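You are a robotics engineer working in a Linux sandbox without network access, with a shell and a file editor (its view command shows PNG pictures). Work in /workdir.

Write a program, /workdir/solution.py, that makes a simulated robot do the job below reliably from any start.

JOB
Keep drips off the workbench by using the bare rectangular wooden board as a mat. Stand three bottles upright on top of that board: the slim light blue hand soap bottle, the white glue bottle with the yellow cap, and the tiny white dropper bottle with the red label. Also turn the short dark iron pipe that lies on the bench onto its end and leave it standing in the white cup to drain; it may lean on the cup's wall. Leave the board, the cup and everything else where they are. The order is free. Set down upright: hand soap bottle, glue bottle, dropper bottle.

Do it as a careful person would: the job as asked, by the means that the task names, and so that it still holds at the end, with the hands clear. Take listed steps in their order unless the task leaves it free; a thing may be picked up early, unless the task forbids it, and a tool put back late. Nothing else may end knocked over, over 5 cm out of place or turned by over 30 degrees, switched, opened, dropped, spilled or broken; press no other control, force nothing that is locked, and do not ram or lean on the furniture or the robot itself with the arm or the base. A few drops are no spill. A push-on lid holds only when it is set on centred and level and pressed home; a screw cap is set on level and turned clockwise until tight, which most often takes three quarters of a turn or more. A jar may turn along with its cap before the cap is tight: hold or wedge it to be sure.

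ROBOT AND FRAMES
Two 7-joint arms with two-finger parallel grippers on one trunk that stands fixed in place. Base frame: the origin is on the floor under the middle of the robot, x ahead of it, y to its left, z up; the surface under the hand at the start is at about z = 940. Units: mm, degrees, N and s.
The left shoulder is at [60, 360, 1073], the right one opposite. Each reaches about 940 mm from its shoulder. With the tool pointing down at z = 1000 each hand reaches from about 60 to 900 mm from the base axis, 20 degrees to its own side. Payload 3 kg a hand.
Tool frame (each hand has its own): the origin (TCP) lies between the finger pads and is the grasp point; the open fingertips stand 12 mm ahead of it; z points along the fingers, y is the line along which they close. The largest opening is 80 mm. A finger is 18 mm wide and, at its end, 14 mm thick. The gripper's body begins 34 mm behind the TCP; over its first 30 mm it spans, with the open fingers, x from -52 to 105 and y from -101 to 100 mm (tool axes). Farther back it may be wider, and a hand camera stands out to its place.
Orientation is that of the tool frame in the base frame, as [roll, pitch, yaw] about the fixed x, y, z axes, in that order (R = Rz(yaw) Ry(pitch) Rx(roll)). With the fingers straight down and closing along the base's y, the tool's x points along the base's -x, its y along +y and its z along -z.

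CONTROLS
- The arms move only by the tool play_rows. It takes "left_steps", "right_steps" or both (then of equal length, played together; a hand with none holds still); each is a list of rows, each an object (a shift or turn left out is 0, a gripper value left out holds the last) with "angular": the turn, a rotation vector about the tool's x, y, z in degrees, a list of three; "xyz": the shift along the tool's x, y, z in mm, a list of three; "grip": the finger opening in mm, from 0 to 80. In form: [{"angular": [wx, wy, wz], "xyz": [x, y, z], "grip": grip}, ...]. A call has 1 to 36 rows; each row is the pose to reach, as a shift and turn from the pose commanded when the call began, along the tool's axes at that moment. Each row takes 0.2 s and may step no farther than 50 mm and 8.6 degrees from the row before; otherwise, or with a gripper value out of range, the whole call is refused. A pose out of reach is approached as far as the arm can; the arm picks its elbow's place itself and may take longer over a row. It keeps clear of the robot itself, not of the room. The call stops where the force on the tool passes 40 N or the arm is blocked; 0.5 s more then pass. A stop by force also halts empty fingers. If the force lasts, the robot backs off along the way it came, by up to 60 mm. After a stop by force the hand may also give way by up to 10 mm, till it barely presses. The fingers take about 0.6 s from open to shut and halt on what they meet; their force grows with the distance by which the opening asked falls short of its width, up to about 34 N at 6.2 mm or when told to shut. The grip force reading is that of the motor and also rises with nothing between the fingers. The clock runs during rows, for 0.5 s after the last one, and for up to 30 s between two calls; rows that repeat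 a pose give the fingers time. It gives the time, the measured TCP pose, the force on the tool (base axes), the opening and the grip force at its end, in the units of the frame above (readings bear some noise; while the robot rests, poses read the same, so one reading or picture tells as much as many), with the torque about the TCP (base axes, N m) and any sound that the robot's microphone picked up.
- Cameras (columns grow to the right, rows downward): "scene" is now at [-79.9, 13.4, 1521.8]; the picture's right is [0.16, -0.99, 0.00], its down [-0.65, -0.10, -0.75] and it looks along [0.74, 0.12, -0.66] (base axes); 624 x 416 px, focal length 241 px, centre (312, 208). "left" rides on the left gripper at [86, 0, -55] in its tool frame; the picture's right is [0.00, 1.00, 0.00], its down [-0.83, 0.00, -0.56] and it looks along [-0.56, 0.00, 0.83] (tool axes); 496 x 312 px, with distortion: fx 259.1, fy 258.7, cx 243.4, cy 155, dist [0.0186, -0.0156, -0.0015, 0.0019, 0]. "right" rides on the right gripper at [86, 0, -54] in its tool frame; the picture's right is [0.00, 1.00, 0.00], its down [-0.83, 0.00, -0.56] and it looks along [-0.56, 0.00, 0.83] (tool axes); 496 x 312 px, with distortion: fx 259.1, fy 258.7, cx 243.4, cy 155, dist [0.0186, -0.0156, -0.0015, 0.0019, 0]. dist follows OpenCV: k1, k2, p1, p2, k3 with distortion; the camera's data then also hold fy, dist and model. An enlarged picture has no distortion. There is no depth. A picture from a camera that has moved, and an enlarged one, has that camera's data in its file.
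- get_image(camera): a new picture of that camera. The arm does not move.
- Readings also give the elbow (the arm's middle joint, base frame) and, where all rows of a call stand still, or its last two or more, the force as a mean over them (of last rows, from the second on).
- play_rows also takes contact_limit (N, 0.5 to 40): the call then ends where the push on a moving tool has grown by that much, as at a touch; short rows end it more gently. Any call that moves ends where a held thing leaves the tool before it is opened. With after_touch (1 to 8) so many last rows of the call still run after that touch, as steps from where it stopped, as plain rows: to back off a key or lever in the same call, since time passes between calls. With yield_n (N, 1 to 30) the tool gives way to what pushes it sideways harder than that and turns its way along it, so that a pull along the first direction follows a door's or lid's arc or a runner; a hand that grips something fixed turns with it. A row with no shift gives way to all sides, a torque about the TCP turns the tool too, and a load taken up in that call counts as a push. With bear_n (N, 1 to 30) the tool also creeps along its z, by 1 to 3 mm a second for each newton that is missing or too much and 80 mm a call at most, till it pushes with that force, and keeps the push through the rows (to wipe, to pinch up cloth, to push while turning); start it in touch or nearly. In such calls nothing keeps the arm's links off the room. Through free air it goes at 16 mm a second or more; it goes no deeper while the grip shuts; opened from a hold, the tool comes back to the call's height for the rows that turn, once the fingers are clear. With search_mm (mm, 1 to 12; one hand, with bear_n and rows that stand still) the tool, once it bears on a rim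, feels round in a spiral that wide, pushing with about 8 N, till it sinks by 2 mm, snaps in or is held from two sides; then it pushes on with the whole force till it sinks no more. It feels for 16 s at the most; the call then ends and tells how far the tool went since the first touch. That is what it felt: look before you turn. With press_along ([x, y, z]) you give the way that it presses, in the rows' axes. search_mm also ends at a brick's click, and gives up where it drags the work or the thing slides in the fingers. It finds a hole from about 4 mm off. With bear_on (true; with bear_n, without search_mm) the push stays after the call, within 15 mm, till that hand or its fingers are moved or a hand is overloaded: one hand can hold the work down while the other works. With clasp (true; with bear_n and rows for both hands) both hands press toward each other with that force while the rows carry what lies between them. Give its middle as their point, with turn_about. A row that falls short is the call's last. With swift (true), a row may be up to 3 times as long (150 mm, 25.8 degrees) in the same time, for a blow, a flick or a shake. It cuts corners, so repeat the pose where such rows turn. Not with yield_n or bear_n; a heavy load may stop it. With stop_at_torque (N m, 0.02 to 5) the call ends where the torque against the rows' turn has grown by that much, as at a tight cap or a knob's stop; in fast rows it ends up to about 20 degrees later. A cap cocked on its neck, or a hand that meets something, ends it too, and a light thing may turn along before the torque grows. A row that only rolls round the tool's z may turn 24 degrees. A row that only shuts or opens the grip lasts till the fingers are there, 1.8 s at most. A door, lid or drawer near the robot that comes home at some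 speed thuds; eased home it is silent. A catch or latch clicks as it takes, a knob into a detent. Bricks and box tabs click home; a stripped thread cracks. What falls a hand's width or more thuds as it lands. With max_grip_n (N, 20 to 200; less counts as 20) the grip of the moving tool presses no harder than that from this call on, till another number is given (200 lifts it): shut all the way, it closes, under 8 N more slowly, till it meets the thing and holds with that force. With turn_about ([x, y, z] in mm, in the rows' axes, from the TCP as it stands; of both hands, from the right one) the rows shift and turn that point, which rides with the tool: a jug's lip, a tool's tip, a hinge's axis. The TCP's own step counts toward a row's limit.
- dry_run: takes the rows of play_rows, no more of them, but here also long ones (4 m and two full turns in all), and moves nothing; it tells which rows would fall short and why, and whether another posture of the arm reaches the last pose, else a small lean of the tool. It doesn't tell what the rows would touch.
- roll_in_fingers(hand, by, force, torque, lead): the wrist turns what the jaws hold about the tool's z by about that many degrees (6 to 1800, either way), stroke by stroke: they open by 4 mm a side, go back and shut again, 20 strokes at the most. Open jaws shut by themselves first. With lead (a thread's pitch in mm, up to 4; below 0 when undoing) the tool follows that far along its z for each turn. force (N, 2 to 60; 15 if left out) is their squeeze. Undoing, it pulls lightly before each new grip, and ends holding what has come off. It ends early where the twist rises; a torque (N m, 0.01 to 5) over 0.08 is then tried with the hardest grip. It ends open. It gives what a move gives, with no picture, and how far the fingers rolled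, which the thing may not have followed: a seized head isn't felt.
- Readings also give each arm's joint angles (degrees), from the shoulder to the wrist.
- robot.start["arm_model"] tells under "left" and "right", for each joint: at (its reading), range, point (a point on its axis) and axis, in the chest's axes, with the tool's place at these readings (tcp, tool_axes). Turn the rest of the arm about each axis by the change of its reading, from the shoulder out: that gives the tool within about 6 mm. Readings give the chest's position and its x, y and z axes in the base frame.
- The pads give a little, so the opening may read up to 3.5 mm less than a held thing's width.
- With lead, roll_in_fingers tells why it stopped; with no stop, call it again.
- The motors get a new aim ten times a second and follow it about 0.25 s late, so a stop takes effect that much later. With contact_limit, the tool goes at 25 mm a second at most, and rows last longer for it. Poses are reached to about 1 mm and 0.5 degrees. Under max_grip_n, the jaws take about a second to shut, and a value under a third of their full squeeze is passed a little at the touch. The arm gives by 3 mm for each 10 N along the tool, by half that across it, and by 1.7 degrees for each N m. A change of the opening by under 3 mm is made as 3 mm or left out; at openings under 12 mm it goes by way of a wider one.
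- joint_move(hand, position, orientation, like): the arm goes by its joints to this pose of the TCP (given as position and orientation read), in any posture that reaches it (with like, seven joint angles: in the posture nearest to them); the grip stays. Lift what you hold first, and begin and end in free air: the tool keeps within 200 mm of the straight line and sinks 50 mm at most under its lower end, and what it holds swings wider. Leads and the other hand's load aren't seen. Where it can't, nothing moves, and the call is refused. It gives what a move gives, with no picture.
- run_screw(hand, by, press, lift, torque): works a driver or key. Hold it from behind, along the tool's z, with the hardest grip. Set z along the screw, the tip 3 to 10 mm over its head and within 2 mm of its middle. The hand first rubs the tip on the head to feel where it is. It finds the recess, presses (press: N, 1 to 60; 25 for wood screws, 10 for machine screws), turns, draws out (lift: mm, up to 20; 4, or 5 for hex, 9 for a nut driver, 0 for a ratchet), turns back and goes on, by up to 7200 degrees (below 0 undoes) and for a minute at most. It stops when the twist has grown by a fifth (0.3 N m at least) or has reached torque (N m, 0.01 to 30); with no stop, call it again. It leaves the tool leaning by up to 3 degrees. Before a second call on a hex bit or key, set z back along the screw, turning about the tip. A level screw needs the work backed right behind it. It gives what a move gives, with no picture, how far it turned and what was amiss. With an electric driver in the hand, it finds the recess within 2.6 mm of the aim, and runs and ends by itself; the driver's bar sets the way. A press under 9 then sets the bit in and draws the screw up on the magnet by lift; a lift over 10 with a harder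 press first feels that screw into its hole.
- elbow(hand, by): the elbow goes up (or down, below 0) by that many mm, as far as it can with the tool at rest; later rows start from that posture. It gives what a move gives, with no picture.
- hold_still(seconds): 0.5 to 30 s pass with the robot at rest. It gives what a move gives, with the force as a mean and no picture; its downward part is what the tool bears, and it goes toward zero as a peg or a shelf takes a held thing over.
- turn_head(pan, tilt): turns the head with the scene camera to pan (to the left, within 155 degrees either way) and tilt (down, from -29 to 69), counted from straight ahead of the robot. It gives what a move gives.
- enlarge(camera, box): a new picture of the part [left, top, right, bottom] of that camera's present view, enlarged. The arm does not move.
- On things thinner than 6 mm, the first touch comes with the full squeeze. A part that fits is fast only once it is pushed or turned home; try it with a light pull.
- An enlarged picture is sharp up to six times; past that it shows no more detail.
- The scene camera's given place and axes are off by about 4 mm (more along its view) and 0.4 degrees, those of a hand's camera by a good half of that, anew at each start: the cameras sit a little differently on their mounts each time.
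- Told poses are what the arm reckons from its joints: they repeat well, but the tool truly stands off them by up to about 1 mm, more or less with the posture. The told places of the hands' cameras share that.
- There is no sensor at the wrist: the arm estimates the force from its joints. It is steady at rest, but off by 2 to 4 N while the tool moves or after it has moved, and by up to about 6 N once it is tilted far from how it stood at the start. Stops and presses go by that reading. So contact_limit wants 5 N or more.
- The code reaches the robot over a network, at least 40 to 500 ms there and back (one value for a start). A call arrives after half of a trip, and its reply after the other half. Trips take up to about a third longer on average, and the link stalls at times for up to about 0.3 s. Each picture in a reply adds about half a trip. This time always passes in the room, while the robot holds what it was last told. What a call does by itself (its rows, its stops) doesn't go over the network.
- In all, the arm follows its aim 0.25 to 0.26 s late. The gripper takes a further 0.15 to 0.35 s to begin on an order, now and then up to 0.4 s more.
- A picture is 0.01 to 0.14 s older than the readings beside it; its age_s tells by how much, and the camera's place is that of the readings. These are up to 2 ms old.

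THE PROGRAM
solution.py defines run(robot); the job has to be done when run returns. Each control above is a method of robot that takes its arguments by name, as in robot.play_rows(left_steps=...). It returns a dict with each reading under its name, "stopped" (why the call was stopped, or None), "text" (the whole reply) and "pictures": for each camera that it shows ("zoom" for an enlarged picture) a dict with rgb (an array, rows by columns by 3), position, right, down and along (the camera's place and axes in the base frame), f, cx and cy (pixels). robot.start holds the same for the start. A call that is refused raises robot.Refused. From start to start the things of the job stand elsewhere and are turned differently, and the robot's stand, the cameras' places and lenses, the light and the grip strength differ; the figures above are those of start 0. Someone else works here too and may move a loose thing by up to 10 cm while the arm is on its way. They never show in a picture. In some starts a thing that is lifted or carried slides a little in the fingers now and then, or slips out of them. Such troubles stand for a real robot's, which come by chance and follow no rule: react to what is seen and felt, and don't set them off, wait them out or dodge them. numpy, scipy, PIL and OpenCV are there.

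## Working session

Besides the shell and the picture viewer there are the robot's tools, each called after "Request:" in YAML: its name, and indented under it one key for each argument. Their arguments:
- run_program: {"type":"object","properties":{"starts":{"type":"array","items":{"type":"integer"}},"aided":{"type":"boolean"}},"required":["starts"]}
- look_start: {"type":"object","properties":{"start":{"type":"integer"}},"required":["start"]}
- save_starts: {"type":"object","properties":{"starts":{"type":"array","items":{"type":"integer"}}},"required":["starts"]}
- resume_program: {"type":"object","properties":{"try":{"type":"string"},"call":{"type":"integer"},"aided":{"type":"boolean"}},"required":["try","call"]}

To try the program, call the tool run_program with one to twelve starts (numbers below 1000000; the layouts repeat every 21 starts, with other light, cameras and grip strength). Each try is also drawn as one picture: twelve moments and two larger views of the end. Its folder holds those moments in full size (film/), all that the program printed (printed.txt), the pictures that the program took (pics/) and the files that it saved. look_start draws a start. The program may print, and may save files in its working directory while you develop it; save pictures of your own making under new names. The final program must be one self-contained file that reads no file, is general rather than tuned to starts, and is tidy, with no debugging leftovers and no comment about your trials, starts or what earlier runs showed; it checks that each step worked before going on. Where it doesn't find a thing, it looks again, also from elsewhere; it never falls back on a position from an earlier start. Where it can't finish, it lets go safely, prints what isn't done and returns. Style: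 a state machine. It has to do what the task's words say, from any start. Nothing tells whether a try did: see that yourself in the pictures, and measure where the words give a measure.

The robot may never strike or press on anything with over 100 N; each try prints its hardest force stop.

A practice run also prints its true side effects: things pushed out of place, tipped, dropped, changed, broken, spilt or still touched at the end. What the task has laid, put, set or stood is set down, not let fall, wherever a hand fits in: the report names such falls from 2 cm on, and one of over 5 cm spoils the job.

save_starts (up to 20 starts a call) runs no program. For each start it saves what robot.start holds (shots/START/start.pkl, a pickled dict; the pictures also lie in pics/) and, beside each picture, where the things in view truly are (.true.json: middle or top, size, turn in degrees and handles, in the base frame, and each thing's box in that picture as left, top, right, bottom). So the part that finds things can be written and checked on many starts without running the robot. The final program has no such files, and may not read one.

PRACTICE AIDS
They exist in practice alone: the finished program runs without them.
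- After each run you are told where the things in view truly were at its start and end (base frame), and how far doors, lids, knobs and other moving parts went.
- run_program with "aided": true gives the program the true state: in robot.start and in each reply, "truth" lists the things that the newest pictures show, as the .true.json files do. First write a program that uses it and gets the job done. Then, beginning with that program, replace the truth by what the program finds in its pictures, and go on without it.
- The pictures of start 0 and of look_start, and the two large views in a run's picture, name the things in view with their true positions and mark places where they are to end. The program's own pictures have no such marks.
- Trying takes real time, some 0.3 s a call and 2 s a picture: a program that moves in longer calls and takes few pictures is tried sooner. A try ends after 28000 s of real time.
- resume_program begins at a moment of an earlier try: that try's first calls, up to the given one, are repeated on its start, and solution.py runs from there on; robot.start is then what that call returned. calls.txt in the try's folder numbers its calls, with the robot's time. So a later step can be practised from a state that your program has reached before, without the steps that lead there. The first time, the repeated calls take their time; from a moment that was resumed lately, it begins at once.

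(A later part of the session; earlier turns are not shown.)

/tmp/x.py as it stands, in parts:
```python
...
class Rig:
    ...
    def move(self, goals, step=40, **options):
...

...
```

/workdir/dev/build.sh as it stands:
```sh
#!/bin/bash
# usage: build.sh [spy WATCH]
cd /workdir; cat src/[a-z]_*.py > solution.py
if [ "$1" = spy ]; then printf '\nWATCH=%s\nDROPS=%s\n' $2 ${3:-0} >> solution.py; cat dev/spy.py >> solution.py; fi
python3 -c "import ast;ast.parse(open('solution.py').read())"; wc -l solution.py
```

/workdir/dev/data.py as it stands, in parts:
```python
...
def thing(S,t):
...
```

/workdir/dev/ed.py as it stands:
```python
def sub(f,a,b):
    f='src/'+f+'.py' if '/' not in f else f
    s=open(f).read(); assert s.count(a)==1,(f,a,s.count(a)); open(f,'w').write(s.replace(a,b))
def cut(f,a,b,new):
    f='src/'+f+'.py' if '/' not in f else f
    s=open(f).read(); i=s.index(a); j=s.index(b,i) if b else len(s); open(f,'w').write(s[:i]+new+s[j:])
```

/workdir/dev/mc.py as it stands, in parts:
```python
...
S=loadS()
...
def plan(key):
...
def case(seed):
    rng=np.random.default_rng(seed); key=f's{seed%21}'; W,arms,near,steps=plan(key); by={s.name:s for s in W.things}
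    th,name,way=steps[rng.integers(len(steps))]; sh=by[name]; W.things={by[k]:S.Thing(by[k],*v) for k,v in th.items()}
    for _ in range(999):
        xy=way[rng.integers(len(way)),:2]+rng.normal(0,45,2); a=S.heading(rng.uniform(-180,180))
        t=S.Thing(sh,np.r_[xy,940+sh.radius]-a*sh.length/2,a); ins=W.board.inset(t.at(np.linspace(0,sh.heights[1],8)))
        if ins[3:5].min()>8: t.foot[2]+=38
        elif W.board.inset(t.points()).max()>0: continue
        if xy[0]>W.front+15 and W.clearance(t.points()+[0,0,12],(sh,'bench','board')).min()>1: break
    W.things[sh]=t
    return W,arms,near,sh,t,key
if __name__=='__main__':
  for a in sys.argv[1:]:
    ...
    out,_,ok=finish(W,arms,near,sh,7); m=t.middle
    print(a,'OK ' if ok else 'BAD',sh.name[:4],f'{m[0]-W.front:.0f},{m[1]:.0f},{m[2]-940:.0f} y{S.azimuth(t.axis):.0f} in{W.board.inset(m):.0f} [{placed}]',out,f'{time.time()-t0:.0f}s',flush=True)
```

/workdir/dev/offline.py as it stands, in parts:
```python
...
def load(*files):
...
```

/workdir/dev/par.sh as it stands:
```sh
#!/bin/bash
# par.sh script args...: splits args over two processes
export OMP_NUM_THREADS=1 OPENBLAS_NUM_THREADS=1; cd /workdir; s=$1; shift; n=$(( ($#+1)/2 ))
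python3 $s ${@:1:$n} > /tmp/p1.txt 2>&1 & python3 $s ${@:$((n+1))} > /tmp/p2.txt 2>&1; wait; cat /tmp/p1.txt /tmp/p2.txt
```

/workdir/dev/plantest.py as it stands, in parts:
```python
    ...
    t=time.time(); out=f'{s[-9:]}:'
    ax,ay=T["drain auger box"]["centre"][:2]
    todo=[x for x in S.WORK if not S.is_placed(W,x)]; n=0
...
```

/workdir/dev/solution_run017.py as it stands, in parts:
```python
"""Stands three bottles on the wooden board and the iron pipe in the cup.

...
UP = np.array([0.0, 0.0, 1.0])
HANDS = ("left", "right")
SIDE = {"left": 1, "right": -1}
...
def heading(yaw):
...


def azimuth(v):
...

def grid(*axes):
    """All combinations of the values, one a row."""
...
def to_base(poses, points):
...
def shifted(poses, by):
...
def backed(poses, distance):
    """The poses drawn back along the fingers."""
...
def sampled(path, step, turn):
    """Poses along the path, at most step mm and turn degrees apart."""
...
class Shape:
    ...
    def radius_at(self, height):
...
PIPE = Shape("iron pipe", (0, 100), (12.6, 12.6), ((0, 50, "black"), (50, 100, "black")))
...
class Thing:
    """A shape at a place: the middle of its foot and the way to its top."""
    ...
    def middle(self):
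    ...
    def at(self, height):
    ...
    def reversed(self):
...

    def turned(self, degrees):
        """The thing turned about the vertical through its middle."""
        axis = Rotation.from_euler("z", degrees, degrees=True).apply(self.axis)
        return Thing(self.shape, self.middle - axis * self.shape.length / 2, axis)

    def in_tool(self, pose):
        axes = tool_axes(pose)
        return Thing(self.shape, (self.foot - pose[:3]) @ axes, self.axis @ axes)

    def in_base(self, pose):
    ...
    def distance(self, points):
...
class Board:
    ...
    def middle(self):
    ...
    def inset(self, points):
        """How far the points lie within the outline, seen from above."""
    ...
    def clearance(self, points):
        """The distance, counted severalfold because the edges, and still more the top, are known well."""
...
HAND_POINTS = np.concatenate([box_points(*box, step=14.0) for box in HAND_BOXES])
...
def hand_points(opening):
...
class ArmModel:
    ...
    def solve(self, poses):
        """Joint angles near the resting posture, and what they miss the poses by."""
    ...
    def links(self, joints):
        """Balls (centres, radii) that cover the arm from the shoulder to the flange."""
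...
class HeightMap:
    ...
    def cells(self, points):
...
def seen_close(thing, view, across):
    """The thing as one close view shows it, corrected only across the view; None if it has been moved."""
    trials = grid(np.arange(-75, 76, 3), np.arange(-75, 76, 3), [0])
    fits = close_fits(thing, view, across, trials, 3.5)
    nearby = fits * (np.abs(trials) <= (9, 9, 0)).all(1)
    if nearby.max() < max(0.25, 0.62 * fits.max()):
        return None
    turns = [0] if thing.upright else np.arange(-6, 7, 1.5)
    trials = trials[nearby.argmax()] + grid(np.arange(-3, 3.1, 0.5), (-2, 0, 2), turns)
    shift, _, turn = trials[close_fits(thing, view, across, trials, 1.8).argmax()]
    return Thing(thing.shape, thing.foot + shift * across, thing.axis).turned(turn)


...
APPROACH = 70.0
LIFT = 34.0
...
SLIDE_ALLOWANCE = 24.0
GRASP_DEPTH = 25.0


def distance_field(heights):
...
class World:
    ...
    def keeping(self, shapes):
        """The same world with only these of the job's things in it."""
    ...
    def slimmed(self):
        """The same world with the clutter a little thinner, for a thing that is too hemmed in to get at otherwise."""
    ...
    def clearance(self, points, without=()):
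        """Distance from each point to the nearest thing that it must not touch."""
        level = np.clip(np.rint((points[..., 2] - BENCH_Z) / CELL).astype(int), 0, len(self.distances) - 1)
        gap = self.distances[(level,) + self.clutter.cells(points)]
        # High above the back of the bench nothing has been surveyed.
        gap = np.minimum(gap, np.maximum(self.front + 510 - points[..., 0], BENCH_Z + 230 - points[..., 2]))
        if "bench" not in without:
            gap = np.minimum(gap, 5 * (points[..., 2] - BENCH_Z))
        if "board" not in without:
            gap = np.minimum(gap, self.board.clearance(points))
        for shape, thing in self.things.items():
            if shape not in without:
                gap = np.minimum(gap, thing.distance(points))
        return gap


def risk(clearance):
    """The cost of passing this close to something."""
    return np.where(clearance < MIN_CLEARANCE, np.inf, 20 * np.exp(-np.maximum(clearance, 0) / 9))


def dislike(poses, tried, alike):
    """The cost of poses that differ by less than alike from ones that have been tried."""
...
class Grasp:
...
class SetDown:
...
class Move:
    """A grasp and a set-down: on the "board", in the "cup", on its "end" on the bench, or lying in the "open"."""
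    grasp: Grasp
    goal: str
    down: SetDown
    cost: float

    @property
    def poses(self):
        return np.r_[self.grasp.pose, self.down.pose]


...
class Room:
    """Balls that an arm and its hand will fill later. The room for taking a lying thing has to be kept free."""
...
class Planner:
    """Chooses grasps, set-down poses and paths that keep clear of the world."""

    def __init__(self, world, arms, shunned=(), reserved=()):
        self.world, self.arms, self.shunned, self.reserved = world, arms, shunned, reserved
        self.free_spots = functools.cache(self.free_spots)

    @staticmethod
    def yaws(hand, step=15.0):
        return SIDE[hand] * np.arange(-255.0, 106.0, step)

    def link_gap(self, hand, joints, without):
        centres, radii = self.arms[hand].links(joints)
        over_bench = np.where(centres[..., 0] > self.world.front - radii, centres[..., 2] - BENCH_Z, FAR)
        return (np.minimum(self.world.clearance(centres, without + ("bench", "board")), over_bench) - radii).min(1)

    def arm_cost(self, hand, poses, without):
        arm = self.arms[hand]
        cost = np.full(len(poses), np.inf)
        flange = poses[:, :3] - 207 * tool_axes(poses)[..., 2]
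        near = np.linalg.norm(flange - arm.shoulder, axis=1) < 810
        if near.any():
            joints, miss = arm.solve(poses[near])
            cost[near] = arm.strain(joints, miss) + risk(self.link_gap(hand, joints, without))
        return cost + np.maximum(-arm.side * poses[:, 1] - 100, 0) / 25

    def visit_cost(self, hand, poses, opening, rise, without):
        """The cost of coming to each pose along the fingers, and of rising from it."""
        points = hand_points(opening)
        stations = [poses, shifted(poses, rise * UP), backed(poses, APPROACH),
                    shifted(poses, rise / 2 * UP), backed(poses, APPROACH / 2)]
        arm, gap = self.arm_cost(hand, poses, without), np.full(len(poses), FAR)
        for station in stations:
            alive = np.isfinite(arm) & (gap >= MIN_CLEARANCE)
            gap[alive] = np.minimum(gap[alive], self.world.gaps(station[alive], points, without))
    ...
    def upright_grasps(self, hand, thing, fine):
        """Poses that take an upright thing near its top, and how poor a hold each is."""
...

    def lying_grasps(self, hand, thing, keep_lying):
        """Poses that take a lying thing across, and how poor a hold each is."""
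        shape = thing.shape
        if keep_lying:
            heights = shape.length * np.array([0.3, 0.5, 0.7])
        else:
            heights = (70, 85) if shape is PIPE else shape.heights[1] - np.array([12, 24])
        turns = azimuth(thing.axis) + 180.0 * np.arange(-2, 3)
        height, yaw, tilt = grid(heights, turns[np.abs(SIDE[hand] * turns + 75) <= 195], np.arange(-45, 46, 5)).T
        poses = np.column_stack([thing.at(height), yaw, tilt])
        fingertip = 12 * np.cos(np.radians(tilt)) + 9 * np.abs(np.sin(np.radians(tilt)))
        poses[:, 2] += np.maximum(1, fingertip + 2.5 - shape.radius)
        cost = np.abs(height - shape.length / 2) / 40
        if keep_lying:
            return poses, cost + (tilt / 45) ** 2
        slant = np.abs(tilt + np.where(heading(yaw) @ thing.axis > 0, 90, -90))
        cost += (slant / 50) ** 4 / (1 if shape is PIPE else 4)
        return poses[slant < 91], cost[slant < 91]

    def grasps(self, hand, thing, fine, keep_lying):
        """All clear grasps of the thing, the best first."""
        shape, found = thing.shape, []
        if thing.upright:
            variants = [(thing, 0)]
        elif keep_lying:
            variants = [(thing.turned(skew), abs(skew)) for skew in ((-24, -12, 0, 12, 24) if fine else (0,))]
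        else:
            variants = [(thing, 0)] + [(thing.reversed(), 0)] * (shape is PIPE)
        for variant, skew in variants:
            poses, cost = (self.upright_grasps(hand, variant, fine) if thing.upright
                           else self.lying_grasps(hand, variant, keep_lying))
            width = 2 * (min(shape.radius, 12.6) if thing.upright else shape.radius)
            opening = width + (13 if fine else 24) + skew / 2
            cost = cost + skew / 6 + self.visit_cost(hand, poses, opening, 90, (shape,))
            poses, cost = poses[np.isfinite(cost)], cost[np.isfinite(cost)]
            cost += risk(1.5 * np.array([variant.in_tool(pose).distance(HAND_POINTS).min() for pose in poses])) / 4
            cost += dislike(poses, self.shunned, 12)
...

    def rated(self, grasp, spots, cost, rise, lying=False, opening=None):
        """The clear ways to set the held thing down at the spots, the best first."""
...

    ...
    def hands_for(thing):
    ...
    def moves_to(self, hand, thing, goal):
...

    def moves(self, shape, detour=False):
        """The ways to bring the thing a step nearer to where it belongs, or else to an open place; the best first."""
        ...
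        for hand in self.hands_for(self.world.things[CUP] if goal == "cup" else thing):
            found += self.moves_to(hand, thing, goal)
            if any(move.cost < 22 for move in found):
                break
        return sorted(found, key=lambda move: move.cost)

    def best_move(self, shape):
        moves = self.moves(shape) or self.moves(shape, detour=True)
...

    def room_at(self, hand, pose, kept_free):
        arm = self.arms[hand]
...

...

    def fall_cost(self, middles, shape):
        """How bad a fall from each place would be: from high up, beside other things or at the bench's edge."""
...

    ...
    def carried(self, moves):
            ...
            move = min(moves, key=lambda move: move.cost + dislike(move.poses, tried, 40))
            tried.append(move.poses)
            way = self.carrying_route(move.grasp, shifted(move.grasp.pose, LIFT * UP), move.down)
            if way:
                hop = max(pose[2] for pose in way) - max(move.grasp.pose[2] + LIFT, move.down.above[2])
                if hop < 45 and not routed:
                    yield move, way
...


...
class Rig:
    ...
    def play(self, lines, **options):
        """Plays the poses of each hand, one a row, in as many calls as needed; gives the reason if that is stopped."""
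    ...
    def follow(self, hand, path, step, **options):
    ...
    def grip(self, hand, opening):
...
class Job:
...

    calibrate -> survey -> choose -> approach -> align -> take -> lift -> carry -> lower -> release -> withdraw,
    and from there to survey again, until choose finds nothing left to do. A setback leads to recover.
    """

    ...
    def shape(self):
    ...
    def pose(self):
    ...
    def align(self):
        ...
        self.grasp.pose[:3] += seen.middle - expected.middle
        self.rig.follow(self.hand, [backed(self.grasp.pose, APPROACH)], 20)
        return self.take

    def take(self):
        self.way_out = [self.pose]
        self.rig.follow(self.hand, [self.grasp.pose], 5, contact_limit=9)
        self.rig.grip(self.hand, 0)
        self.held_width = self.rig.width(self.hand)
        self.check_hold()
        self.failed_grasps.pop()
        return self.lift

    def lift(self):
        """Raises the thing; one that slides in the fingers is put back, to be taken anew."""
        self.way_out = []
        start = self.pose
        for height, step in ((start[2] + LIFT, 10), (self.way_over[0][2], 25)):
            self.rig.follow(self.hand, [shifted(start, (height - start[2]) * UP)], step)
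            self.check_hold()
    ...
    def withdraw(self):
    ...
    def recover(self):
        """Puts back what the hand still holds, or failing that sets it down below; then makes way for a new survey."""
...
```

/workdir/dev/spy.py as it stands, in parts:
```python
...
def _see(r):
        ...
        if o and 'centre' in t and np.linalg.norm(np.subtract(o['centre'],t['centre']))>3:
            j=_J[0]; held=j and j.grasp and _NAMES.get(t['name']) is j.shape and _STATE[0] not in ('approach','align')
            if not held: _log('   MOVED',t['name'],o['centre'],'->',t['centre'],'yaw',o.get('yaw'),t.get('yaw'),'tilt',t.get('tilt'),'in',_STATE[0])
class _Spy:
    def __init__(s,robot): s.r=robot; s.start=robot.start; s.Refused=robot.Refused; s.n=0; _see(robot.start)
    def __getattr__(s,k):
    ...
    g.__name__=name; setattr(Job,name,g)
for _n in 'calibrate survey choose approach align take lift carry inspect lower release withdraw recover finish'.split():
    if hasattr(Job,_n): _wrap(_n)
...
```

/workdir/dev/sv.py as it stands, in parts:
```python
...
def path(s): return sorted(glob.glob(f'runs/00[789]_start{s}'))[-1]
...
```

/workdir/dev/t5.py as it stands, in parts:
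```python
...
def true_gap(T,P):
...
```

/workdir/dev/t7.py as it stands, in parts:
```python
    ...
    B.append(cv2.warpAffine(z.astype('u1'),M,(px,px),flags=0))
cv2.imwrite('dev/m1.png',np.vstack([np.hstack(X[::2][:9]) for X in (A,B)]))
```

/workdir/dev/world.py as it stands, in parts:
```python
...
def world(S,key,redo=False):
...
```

View /workdir/runs/017_start105/film.png

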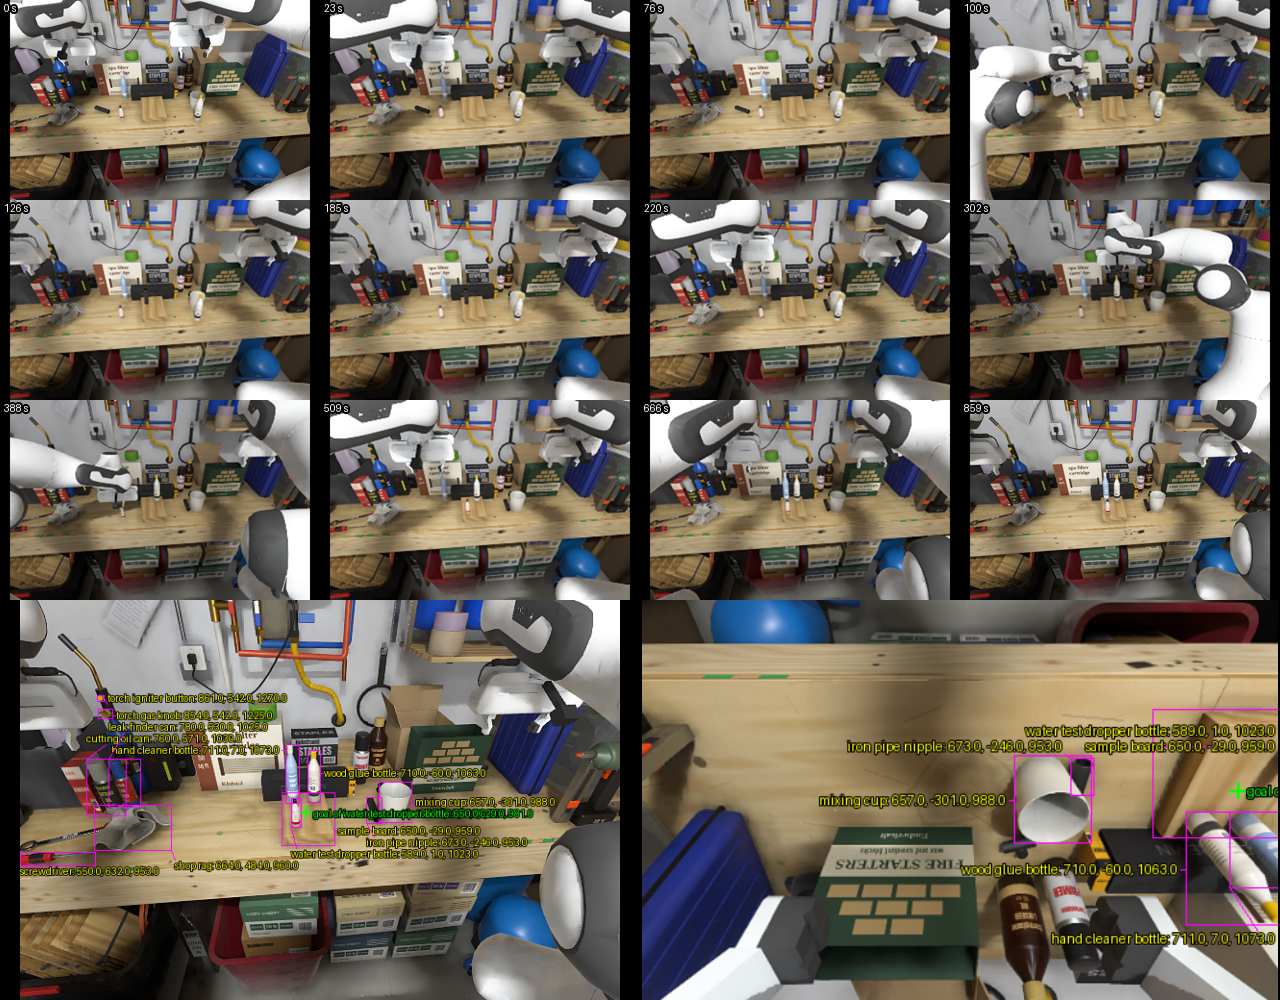

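```bash
cd /workdir && cp solution.py dev/solution_run017.py; ls runs/017_start105 runs/017_start105/film; ls runs/017_start105/pics | head -8; ls runs/017_start105/pics | wc -l; grep -v "get_image" runs/017_start105/calls.txt | awk '{print $1,$2,$4}' | sed -n 50,130p | tr '\n' ';'
```

```text
runs/017_start105:
calls.txt
film
film.png
pics
printed.txt
solution.py

runs/017_start105/film:
00_0s.png
01_23s.png
02_76s.png
03_100s.png
04_126s.png
05_185s.png
06_220s.png
07_302s.png
08_388s.png
09_509s.png
10_666s.png
11_859s.png
000_left.json
000_left.png
000_right.json
000_right.png
000_scene.json
000_scene.png
002_left.json
002_left.png
570
87 128.9 play_rows;88 131.3 play_rows;91 133.0 play_rows;94 135.3 play_rows;97 136.8 play_rows;100 138.6 play_rows;103 140.3 play_rows;106 141.6 play_rows;109 143.9 play_rows;112 145.7 play_rows;115 147.2 play_rows;118 149.5 play_rows;121 151.8 play_rows;124 154.8 play_rows;125 184.8 dry_run;126 186.2 play_rows;127 187.2 play_rows;128 193.7 play_rows;129 194.8 play_rows;131 196.0 play_rows;132 199.8 play_rows;133 201.3 play_rows;134 202.9 play_rows;135 203.8 play_rows;136 204.8 play_rows;137 209.1 play_rows;138 211.1 play_rows;139 215.0 play_rows;140 216.0 play_rows;141 217.8 play_rows;142 220.3 play_rows;145 222.0 play_rows;148 223.7 play_rows;151 225.2 play_rows;154 226.9 play_rows;157 228.5 play_rows;160 230.0 play_rows;163 231.7 play_rows;166 233.5 play_rows;169 234.8 play_rows;172 236.5 play_rows;175 238.3 play_rows;178 241.4 play_rows;179 271.4 dry_run;180 272.8 play_rows;181 273.7 play_rows;182 276.9 play_rows;183 278.5 play_rows;185 279.7 play_rows;186 283.2 play_rows;187 284.6 play_rows;188 286.1 play_rows;189 287.1 play_rows;190 288.1 play_rows;191 292.4 play_rows;192 293.4 play_rows;193 297.8 play_rows;194 299.1 play_rows;195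 300.4 play_rows;196 302.2 play_rows;197 303.9 play_rows;198 309.5 play_rows;199 310.5 play_rows;200 311.8 play_rows;201 314.4 play_rows;204 316.1 play_rows;207 317.8 play_rows;210 319.9 play_rows;213 322.2 play_rows;216 323.9 play_rows;219 326.1 play_rows;222 327.8 play_rows;225 329.5 play_rows;228 331.1 play_rows;231 332.8 play_rows;234 334.6 play_rows;237 337.7 play_rows;238 367.7 dry_run;239 369.1 play_rows;240 370.1 play_rows;241 374.8 play_rows;
```

```bash
cd /workdir && cat > dev/roll.py <<'E'
# realistic falls: the thing topples, rolls till contact; is there any grasp?
import sys; sys.path.insert(0,'dev')
from mc import *
from t5 import true_gap, boxd
def fall(seed,only=None):
    rng=np.random.default_rng(seed); key=f's{seed%21}'; W,arms,near,steps=plan(key); T=world(S,key)[3]; by={s.name:s for s in W.things}
    for k in range(21):
        T0=pickle.load(open(f'cache/ws{k}.pkl','rb'))[3]; d=np.subtract(T['drain auger box']['centre'],T0['drain auger box']['centre'])
        for n,t in T0.items():
            if n not in T and n not in NM and 'centre' in t: T[n]=dict(t,centre=np.add(t['centre'],d))
    steps=[s for s in steps if only is None or (s[1]=='iron pipe')==only]
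    th,name,way=steps[rng.integers(len(steps))]; sh=by[name]; W.things={by[k]:S.Thing(by[k],*v) for k,v in th.items()}
    def gaps(t):
        A=t.at(np.linspace(3,sh.length-3,14)); r=sh.radius_at(np.linspace(3,sh.length-3,14))
        g={'clutter':(true_gap(T,A)-r).min(),'board':99 if t.foot[2]>975 else (-W.board.inset(A)-r).min()}
        for s,o in W.things.items():
            if s is not sh: g[s.name]=(o.distance(A)-r).min()
        return g
    for _ in range(999):
        xy=way[rng.integers(len(way)),:2]+rng.normal(0,30,2); yaw=rng.uniform(-180,180); a=S.heading(yaw)
        t=S.Thing(sh,np.r_[xy,940+sh.radius]-a*sh.length/2,a)
        if W.board.inset(t.middle)>10: t.foot[2]+=38
        if xy[0]>W.front+15 and min(gaps(t).values())>0 and np.linalg.norm(t.middle[:2]-W.things[S.CUP].foot[:2])>40: break
    why='free'; side=S.heading(yaw+90)*2
    for _ in range(int(rng.exponential(90)/2)):
        n=S.Thing(sh,t.foot+side,a)
        if n.foot[2]>975 and W.board.inset(n.middle)<-sh.radius-20: n.foot[2]-=38
        g=gaps(n)
        if min(g.values())<0.5: why=min(g,key=g.get); break
        t=n
    if t.foot[2]>975 and W.board.inset(t.middle)<0: return fall(seed+2100,only)
    if t.middle[0]<W.front: why='floor'
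    W.things[sh]=t
    return W,arms,near,sh,t,why
def can(W,arms,sh,t):
    W=W.keeping((sh,S.CUP))
    for w in (W,None):
        P=S.Planner(w or W.slimmed(),arms)
        if any(P.grasps(h,t,True,k) for h in P.hands_for(t) for k in (True,False)): return True
    return False
if __name__=='__main__':
  for a in sys.argv[1:]:
    W,arms,near,sh,t,why=fall(int(a),int(a)<1000); m=t.middle
    ok=why!='floor' and can(W,arms,sh,t)
    print(a,'OK' if ok else 'BAD',sh.name[:4],why.split()[0],f'{m[0]-W.front:.0f},{m[1]:.0f},{m[2]-940:.0f} y{S.azimuth(t.axis):.0f}',flush=True)
E
time dev/par.sh dev/roll.py $(seq 0 167) > /tmp/r0.txt; awk '{print $2,$4}' /tmp/r0.txt | sort | uniq -c; grep BAD /tmp/r0.txt | cut -d' ' -f1,4- | tr '\n' ';'
```

```text
      2 BAD board
      5 BAD clutter
      3 BAD cup
      7 BAD floor
      4 BAD free
     12 OK board
      7 OK clutter
      7 OK cup
      5 OK dropper
    107 OK free
      4 OK glue
      5 OK hand
8 floor -4,-67,13 y104;10 cup 134,-318,13 y123;14 floor -56,-43,13 y130;24 floor -181,-0,13 y87;30 floor -28,341,13 y33;33 free 223,-99,13 y-93;36 free 206,383,13 y-35;40 cup 83,-262,13 y-159;55 clutter 225,-174,13 y-68;66 board 53,-29,13 y-70;76 free 196,-181,13 y80;84 cup 98,-292,13 y-98;92 board 133,51,13 y-179;101 free 295,300,13 y-49;109 clutter 227,-172,13 y-61;121 floor -3,301,13 y29;133 clutter 233,-108,13 y-98;137 floor -13,173,13 y45;158 floor -24,233,13 y34;159 clutter 238,-166,13 y-96;161 clutter 239,-107,13 y-86;
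real	1m14.590s
user	2m19.160s
sys	0m3.695s
```

```bash
cd /workdir && PYTHONPATH=dev python3 - <<'E'
from ed import *
sub('d_plan','''            heights = shape.length * np.array([0.3, 0.5, 0.7])
''','''            heights = np.linspace(10, shape.length - 10, 7)
''')
sub('d_plan','''            variants = [(thing.turned(skew), abs(skew)) for skew in ((-24, -12, 0, 12, 24) if fine else (0,))]
''','''            variants = [(thing.turned(skew), abs(skew)) for skew in (range(-36, 37, 12) if fine else (0,))]
''')
E
dev/build.sh; sed -n 1,40p dev/base.py dev/sv.py | grep -n "def loadS" -A6; BAD=$(grep BAD /tmp/r0.txt | grep -v floor | cut -d' ' -f1); dev/par.sh dev/roll.py $BAD
```

```text
1642 solution.py
29:def loadS(extra=()):
30-    return load(*[f for f in sorted(glob.glob('src/[a-z]_*.py'))],*extra)
31-def path(s): return sorted(glob.glob(f'runs/00[789]_start{s}'))[-1]
32-class Fake:
33-    def __init__(s,start): s.start=start
34-    def get_image(s,camera): return {'pictures':{camera:s.pic}}
35-def survey(S,s,redo=False):
10 OK iron cup 134,-318,13 y123
33 BAD iron free 223,-99,13 y-93
36 OK iron free 206,383,13 y-35
40 OK iron cup 83,-262,13 y-159
55 OK iron clutter 225,-174,13 y-68
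66 OK iron board 53,-29,13 y-70
76 OK iron free 196,-181,13 y80
84 OK iron cup 98,-292,13 y-98
92 BAD iron board 133,51,13 y-179
101 OK iron free 295,300,13 y-49
109 OK iron clutter 227,-172,13 y-61
133 BAD iron clutter 233,-108,13 y-98
159 OK iron clutter 238,-166,13 y-96
161 BAD iron clutter 239,-107,13 y-86
```

```bash
cd /workdir && grep -n "turned(" src/*.py && PYTHONPATH=dev python3 - <<'E'
from ed import *
cut('a_core','    def turned(self','    def in_tool','''    def turned(self, degrees, height):
        """The thing turned about the vertical through its point at this height."""
        axis = Rotation.from_euler("z", degrees, degrees=True).apply(self.axis)
        return Thing(self.shape, self.at(height) - axis * height, axis)

''')
sub('c_find','thing.axis).turned(turn)','thing.axis).turned(turn, thing.shape.length / 2)')
sub('d_plan','''def risk(clearance):''','''    def room_beside(self, thing):
        """How far a lying thing is from all but what it lies on."""
        heights = np.linspace(0, thing.shape.length, 12)
        gap = self.clearance(thing.at(heights), (thing.shape, "bench", "board"))
        if thing.foot[2] < Board.TOP:
            gap = np.minimum(gap, -self.board.inset(thing.at(heights)))
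        return (gap - thing.shape.radius_at(heights)).min()


def risk(clearance):''')
sub('d_plan','''        return gap


    def room_beside''','''        return gap

    def room_beside''')
cut('d_plan','    def lying_grasps','    def rated(','''    def lying_grasps(self, hand, thing, height, keep_lying):
        """Poses that take a lying thing across at this height, and how poor a hold each is."""
        shape = thing.shape
        turns = azimuth(thing.axis) + 180.0 * np.arange(-2, 3)
        heights, yaw, tilt = grid([height], turns[np.abs(SIDE[hand] * turns + 75) <= 195], np.arange(-45, 46, 5)).T
        poses = np.column_stack([thing.at(heights), yaw, tilt])
        fingertip = 12 * np.cos(np.radians(tilt)) + 9 * np.abs(np.sin(np.radians(tilt)))
        poses[:, 2] += np.maximum(1, fingertip + 2.5 - shape.radius)
        cost = np.abs(heights - shape.length / 2) / 40
        if keep_lying:
            return poses, cost + (tilt / 45) ** 2
        slant = np.abs(tilt + np.where(heading(yaw) @ thing.axis > 0, 90, -90))
        cost += (slant / 50) ** 4 / (1 if shape is PIPE else 4)
        return poses[slant < 91], cost[slant < 91]

    def holds(self, hand, thing, fine, keep_lying):
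        """Yields the thing as the shut jaws will have it, by how much they turn it, and the poses with their costs.

        A thing that is to stay lying may be taken anywhere along its body, and askew if it has the room to swing.
        """
        shape = thing.shape
        if thing.upright:
            yield thing, 0, *self.upright_grasps(hand, thing, fine)
        elif keep_lying:
            needed = min(self.world.room_beside(thing), 4) - 2
            for height, skew in grid(np.linspace(12, shape.heights[1] - 12, 7), range(-36, 37, 12) if fine else [0]):
                swung = thing.turned(skew, height)
                if self.world.room_beside(swung) > needed:
                    yield swung, abs(skew), *self.lying_grasps(hand, swung, height, True)
        else:
            heights = (70, 85) if shape is PIPE else shape.heights[1] - np.array([12, 24])
            for height, way_up in itertools.product(heights, [thing] + [thing.reversed()] * (shape is PIPE)):
                yield way_up, 0, *self.lying_grasps(hand, way_up, height, False)

    def grasps(self, hand, thing, fine, keep_lying):
        """All clear grasps of the thing, the best first."""
        shape, found = thing.shape, []
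        for held, skew, poses, cost in self.holds(hand, thing, fine, keep_lying):
            width = 2 * (min(shape.radius, 12.6) if thing.upright else shape.radius)
            opening = width + (13 if fine else 24) + skew / 2
            cost = cost + skew / 6 + self.visit_cost(hand, poses, opening, 90, (shape,))
            poses, cost = poses[np.isfinite(cost)], cost[np.isfinite(cost)]
            cost += risk(1.5 * np.array([held.in_tool(pose).distance(HAND_POINTS).min() for pose in poses])) / 4
            cost += dislike(poses, self.shunned, 12)
            found += [Grasp(hand, poses[i], held.in_tool(poses[i]), opening, cost[i])
                      for i in np.flatnonzero(np.isfinite(cost))]
        return sorted(found, key=lambda grasp: grasp.cost)

''')
sub('dev/spy.py','''s.r=robot; s.start=robot.start; s.Refused''','''s.r=robot; s.start=robot.start if 'arm_model' in robot.start and 'scene' in robot.start.get('pictures',{}) else dict(pickle.load(open(f'/workdir/shots/{START}/start.pkl','rb')),**{k:v for k,v in robot.start.items() if k.startswith(('left_','right_'))}); s.Refused''')
sub('dev/build.sh',"""DROPS=%s\\n' $2 ${3:-0}""","""DROPS=%s\\nSTART=%s\\n' $2 ${3:-0} ${4:-0}""")
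E
dev/build.sh spy False 0 105; BAD=$(grep BAD /tmp/r0.txt | grep -v floor | cut -d' ' -f1); time dev/par.sh dev/roll.py $BAD; sed -n 128,146p runs/017_start105/calls.txt | tr '\n' ';'
```

```text
src/a_core.py:148:    def turned(self, degrees):
src/c_find.py:174:    return Thing(thing.shape, thing.foot + shift * across, thing.axis).turned(turn)
src/d_plan.py:240:            variants = [(thing.turned(skew), abs(skew)) for skew in (range(-36, 37, 12) if fine else (0,))]
1728 solution.py
10 OK iron cup 134,-318,13 y123
33 BAD iron free 223,-99,13 y-93
36 OK iron free 206,383,13 y-35
40 BAD iron cup 83,-262,13 y-159
55 BAD iron clutter 225,-174,13 y-68
66 BAD iron board 53,-29,13 y-70
76 OK iron free 196,-181,13 y80
84 BAD iron cup 98,-292,13 y-98
92 BAD iron board 133,51,13 y-179
101 OK iron free 295,300,13 y-49
109 BAD iron clutter 227,-172,13 y-61
133 BAD iron clutter 233,-108,13 y-98
159 BAD iron clutter 238,-166,13 y-96
161 BAD iron clutter 239,-107,13 y-86
128 193.7 s play_rows;129 194.8 s play_rows;130 194.9 s get_image;131 196.0 s play_rows;132 199.8 s play_rows;133 201.3 s play_rows;134 202.9 s play_rows;135 203.8 s play_rows;136 204.8 s play_rows;137 209.1 s play_rows;138 211.1 s play_rows;139 215.0 s play_rows;140 216.0 s play_rows;141 217.8 s play_rows;142 220.3 s play_rows;143 220.3 s get_image;144 220.4 s get_image;145 222.0 s play_rows;146 222.1 s get_image;
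real	0m15.089s
user	0m26.786s
sys	0m0.740s
```

Request:
save_starts:
  starts: [105]

```text
shots/105: start.pkl, pics/000_scene.true.json, pics/000_right.true.json, pics/000_left.true.json
```

```bash
cd /workdir && PYTHONPATH=dev python3 - <<'E'
from ed import *
cut('d_plan','    def room_beside','def risk(','''    def room_beside(self, thing):
        """How far a lying thing is from all but what it lies on, and from rolling off that."""
        heights = np.linspace(0, thing.shape.length, 12)
        axis, radii = thing.at(heights), thing.shape.radius_at(heights)
        gap = self.clearance(axis, (thing.shape, "bench", "board")) - radii
        if thing.foot[2] > Board.TOP:
            return min(gap.min(), self.board.inset(thing.middle) - 20)
        return min(gap.min(), (-self.board.inset(axis) - radii).min(), thing.middle[0] - self.front - 20)


''')
cut('d_plan','    def lying_grasps','    def holds(','''    @staticmethod
    def low_poses(hand, thing, height, turn):
        """Poses at a point of a lying thing's axis, turned so much from it, with the fingertips just off the ground."""
        yaws = azimuth(thing.axis) + turn + 180.0 * np.arange(-2, 3)
        heights, yaw, tilt = grid([height], yaws[np.abs(SIDE[hand] * yaws + 75) <= 195], np.arange(-45, 46, 5)).T
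        fingertip = 12 * np.cos(np.radians(tilt)) + 9 * np.abs(np.sin(np.radians(tilt)))
        rise = np.maximum(1, fingertip + 2.5 - thing.shape.radius)
        return np.column_stack([thing.at(heights) + np.outer(rise, UP), yaw, tilt])

    def lying_grasps(self, hand, thing, height, keep_lying):
        """Poses that take a lying thing across at this height, and how poor a hold each is."""
        poses = self.low_poses(hand, thing, height, 0)
        cost = abs(height - thing.shape.length / 2) / 40
        if keep_lying:
            return poses, cost + (poses[:, 4] / 45) ** 2
        slant = np.abs(poses[:, 4] + np.where(heading(poses[:, 3]) @ thing.axis > 0, 90, -90))
        cost += (slant / 50) ** 4 / (1 if thing.shape is PIPE else 4)
        return poses[slant < 91], cost[slant < 91]

''')
sub('d_plan','''grid(np.linspace(12, shape.heights[1] - 12, 7), range(-36, 37, 12) if fine else [0])''','''grid(np.linspace(12, shape.heights[1] - 12, 5), range(-24, 25, 12) if fine else [0])''')
sub('d_plan','''    def moves(self, shape, detour=False):''','''    def pushes(self, hand, thing):
        """The ways to slide a lying thing along its length, with the shut fingers, to where it is easy to take."""
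        shape, found = thing.shape, []
        needed = min(self.world.room_beside(thing), 4) - 4
        for height, way in ((-PUSH_START, thing.axis), (shape.length + PUSH_START, -thing.axis)):
            starts = self.low_poses(hand, thing, height, 90)
            cost = self.visit_cost(hand, starts, 0, 40, (shape,))
            for distance in range(20, 261, 20):
                moved = Thing(shape, thing.foot + distance * way, thing.axis)
                ends = shifted(starts, (distance + 8) * way)
                cost = np.maximum(cost, self.visit_cost(hand, ends, 0, 40, (shape,)))
                if np.isinf(cost).all() or self.world.room_beside(moved) < needed:
                    break
                takings = [grasp.cost for taker in HANDS for grasp in self.grasps(taker, moved, False, True)]
                ease = min(takings, default=np.inf)
                total = 12 + cost + distance / 20 + ease + dislike(starts, self.shunned, 12)
                found += [Move(Grasp(hand, starts[i], moved.in_tool(ends[i]), 0, cost[i]), "clear",
                               SetDown(ends[i], 40, 0, ease), total[i]) for i in np.flatnonzero(np.isfinite(total))]
                if ease < 6:
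                    break
        return found

    def moves(self, shape, detour=False):''')
sub('d_plan','''            found += self.moves_to(hand, thing, goal)
            if any(move.cost < 22 for move in found):
                break
        return sorted''','''            found += self.moves_to(hand, thing, goal)
            if any(move.cost < 22 for move in found):
                break
            if goal == "open":
                found += self.pushes(hand, thing)
        return sorted''')
sub('d_plan','''    """A grasp and a set-down: on the "board", in the "cup", on its "end" on the bench, or lying in the "open"."""''','''    """A grasp and a set-down: on the "board", in the "cup", on its "end" for now, or lying in the "open".

    For a push that gets a thing "clear" of its neighbours, they are the two ends of the stroke.
    """''')
sub('d_plan','GRASP_DEPTH = 25.0\n','GRASP_DEPTH = 25.0\nPUSH_START = 25.0\n')
cut('d_plan','    def room_at(','    def fall_cost','''    def room_at(self, hand, poses, kept_free):
        arm = self.arms[hand]
        centres, radii = arm.links(arm.solve(poses)[0])
        stations = np.concatenate([poses, backed(poses, APPROACH), shifted(poses, LIFT * UP)])
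        points = to_base(stations, hand_points(60)).reshape(-1, 3)
        return Room(np.concatenate([*centres, points]), np.r_[np.tile(radii, len(poses)), np.zeros(len(points))], kept_free)

    def rooms_for(self, move):
        """The room that a move needs at its grasp, and at a set-down that is only a step on the way."""
        hand, start, end = move.grasp.hand, move.grasp.pose, move.down.pose
        if move.goal == "clear":
            return [self.room_at(hand, np.linspace(start, end, 4), True)]
        rooms = [self.room_at(hand, start[None], not self.world.things[move.grasp.held.shape].upright)]
        return rooms if move.goal == "board" else rooms + [self.room_at(hand, end[None], False)]

''')
sub('d_plan','''            tried.append(move.poses)
            way = self''','''            tried.append(move.poses)
            if move.goal == "clear":
                yield move, [move.grasp.pose]
                continue
            way = self''')
sub('f_job','''        self.rig.follow(self.hand, [backed(self.grasp.pose, APPROACH)], 20)
        return self.take

    def take(self):
        self.way_out = [self.pose]
        self.rig.follow(self.hand, [self.grasp.pose], 5, contact_limit=9)
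        self.rig.grip(self.hand, 0)
''','''        self.rig.follow(self.hand, [backed(self.grasp.pose, APPROACH)], 20)
        return self.reach

    def reach(self):
        self.way_out = [self.pose]
        self.rig.follow(self.hand, [self.grasp.pose], 5, contact_limit=9)
        return self.push if self.goal == "clear" else self.take

    def push(self):
        """Slides a hemmed-in thing clear, as far as it goes easily."""
        self.rig.play({self.hand: sampled([self.pose, self.down.pose], 5, 1)[1:]}, contact_limit=9)
        self.world.things[self.shape] = self.grasp.held.in_base(self.pose)
        self.way_out = [backed(self.pose, APPROACH)]
        return self.withdraw

    def take(self):
        self.rig.grip(self.hand, 0)
''')
sub('f_job','''    calibrate -> survey -> choose -> approach -> align -> take -> lift -> carry -> lower -> release -> withdraw,
    and from there to survey again, until choose finds nothing left to do. A setback leads to recover.
''','''    calibrate -> survey -> choose -> approach -> align -> reach -> take -> lift -> carry -> lower -> release
    -> withdraw, and from there to survey again, until choose finds nothing left to do. A thing that has fallen
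    where the fingers do not fit round it goes reach -> push -> withdraw. A setback leads to recover.
''')
sub('dev/spy.py',"approach align take lift","approach align reach push take lift")
sub('dev/spy.py',"not in ('approach','align')","not in ('approach','align','reach')")
sub('dev/brief.py',"approach align take lift","approach align reach push take lift")
sub('dev/roll.py','''        if any(P.grasps(h,t,True,k) for h in P.hands_for(t) for k in (True,False)): return True
''','''        if any(P.grasps(h,t,True,k) for h in P.hands_for(t) for k in (True,False)): return True
        M=sorted([m for h in S.HANDS for m in P.pushes(h,t)],key=lambda m:m.cost)
        if M: m=M[0]; print('   push',w is None,m.grasp.hand,m.grasp.pose.round(),(m.down.pose-m.grasp.pose)[:2].round(),round(m.grasp.cost),round(m.down.cost)); return True
''')
E
dev/build.sh spy False 0 105; BAD=$(grep BAD /tmp/r0.txt | grep -v floor | cut -d' ' -f1); time dev/par.sh dev/roll.py $BAD
```

```text
1777 solution.py
10 OK iron cup 134,-318,13 y123
33 BAD iron free 223,-99,13 y-93
36 OK iron free 206,383,13 y-35
40 BAD iron cup 83,-262,13 y-159
55 BAD iron clutter 225,-174,13 y-68
66 BAD iron board 53,-29,13 y-70
76 OK iron free 196,-181,13 y80
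   push False right [ 616. -218.  957.  172.  -45.] [ -4. -28.] 11 16
84 OK iron cup 98,-292,13 y-98
   push False left [618.  50. 955. -89.   5.] [48.  1.] 7 16
92 OK iron board 133,51,13 y-179
101 OK iron free 295,300,13 y-49
109 BAD iron clutter 227,-172,13 y-61
133 BAD iron clutter 233,-108,13 y-98
159 BAD iron clutter 238,-166,13 y-96
   push True right [ 804. -182.  957.  184.  -20.] [-13. 188.] 15 8
161 OK iron clutter 239,-107,13 y-86
real	0m20.686s
user	0m35.858s
sys	0m0.618s
```

```bash
cd /workdir && cat > dev/rollshow.py <<'E'
import sys; sys.path.insert(0,'dev')
from roll import *
import cv2
ims=[]
for a in sys.argv[1:]:
    W,arms,near,sh,t,why=fall(int(a),int(a)<1000); c=t.middle[:2]; K=1.0; N=400
    g=np.stack(np.meshgrid(np.arange(N),np.arange(N),indexing='ij'),-1); xy=c-(g-N/2)/K
    h=W.clutter.heights[W.clutter.cells(xy)]-940
    im=cv2.applyColorMap(np.uint8(np.clip(h*1.2,0,255)),cv2.COLORMAP_JET); im[h<6]=235; im[xy[...,0]<W.front]=120
    im[W.board.inset(xy)>0]=(90,160,210)
    for s,o in W.things.items():
        P=np.dstack([xy,np.full((N,N),o.middle[2] if s is not S.CUP else 1030)]); im[o.distance(P)<1.5]=0 if s is sh else (0,130,0)
    cv2.putText(im,a,(5,20),0,.7,(255,0,255),2); ims.append(im)
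    P=S.Planner(W.keeping((sh,S.CUP)),arms); print(a,'room',round(P.world.room_beside(t)),end=' ')
    for height in (-25,sh.length+25):
        for hd in S.HANDS:
            st=P.low_poses(hd,t,height,90); gp=P.world.gaps(st,S.hand_points(0),(sh,)); ac=P.arm_cost(hd,st,(sh,))
            print(f'| {height} {hd[0]} gap {gp.max():.0f} withArm {gp[np.isfinite(ac)].max(initial=-1):.0f} cost {P.visit_cost(hd,st,0,40,(sh,)).min():.0f}',end=' ')
    print()
while len(ims)%4: ims.append(ims[0]*0)
cv2.imwrite('dev/m1.png',np.vstack([np.hstack(ims[i:i+4]) for i in range(0,len(ims),4)])[::1,::1])
E
OMP_NUM_THREADS=1 python3 dev/rollshow.py 33 40 55 66 109 133 159 84
```

```text
33 room 2 | -25 l gap 0 withArm 0 cost inf | -25 r gap 0 withArm 0 cost inf | 125 l gap 6 withArm 6 cost 15 | 125 r gap 6 withArm 6 cost 16 
40 room 1 | -25 l gap 4 withArm 4 cost inf | -25 r gap 4 withArm 4 cost inf | 125 l gap 13 withArm 13 cost 17 | 125 r gap 13 withArm 13 cost 7 
55 room 3 | -25 l gap 12 withArm 9 cost 13 | -25 r gap 12 withArm 12 cost 6 | 125 l gap 0 withArm -1 cost inf | 125 r gap 0 withArm 0 cost inf 
66 room 1 | -25 l gap 13 withArm 13 cost 6 | -25 r gap 13 withArm 13 cost 6 | 125 l gap 0 withArm 0 cost inf | 125 r gap 0 withArm 0 cost inf 
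109 room 0 | -25 l gap 0 withArm 0 cost inf | -25 r gap 0 withArm 0 cost inf | 125 l gap 8 withArm -1 cost inf | 125 r gap 8 withArm 8 cost 12 
133 room 3 | -25 l gap 0 withArm 0 cost inf | -25 r gap 0 withArm 0 cost inf | 125 l gap 0 withArm 0 cost inf | 125 r gap 0 withArm 0 cost inf 
159 room 0 | -25 l gap 0 withArm 0 cost inf | -25 r gap 0 withArm 0 cost inf | 125 l gap 13 withArm 12 cost 13 | 125 r gap 13 withArm 12 cost 9 
84 room 2 | -25 l gap 13 withArm 13 cost 12 | -25 r gap 13 withArm 13 cost 8 | 125 l gap 13 withArm -1 cost inf | 125 r gap 13 withArm 12 cost 9 
```

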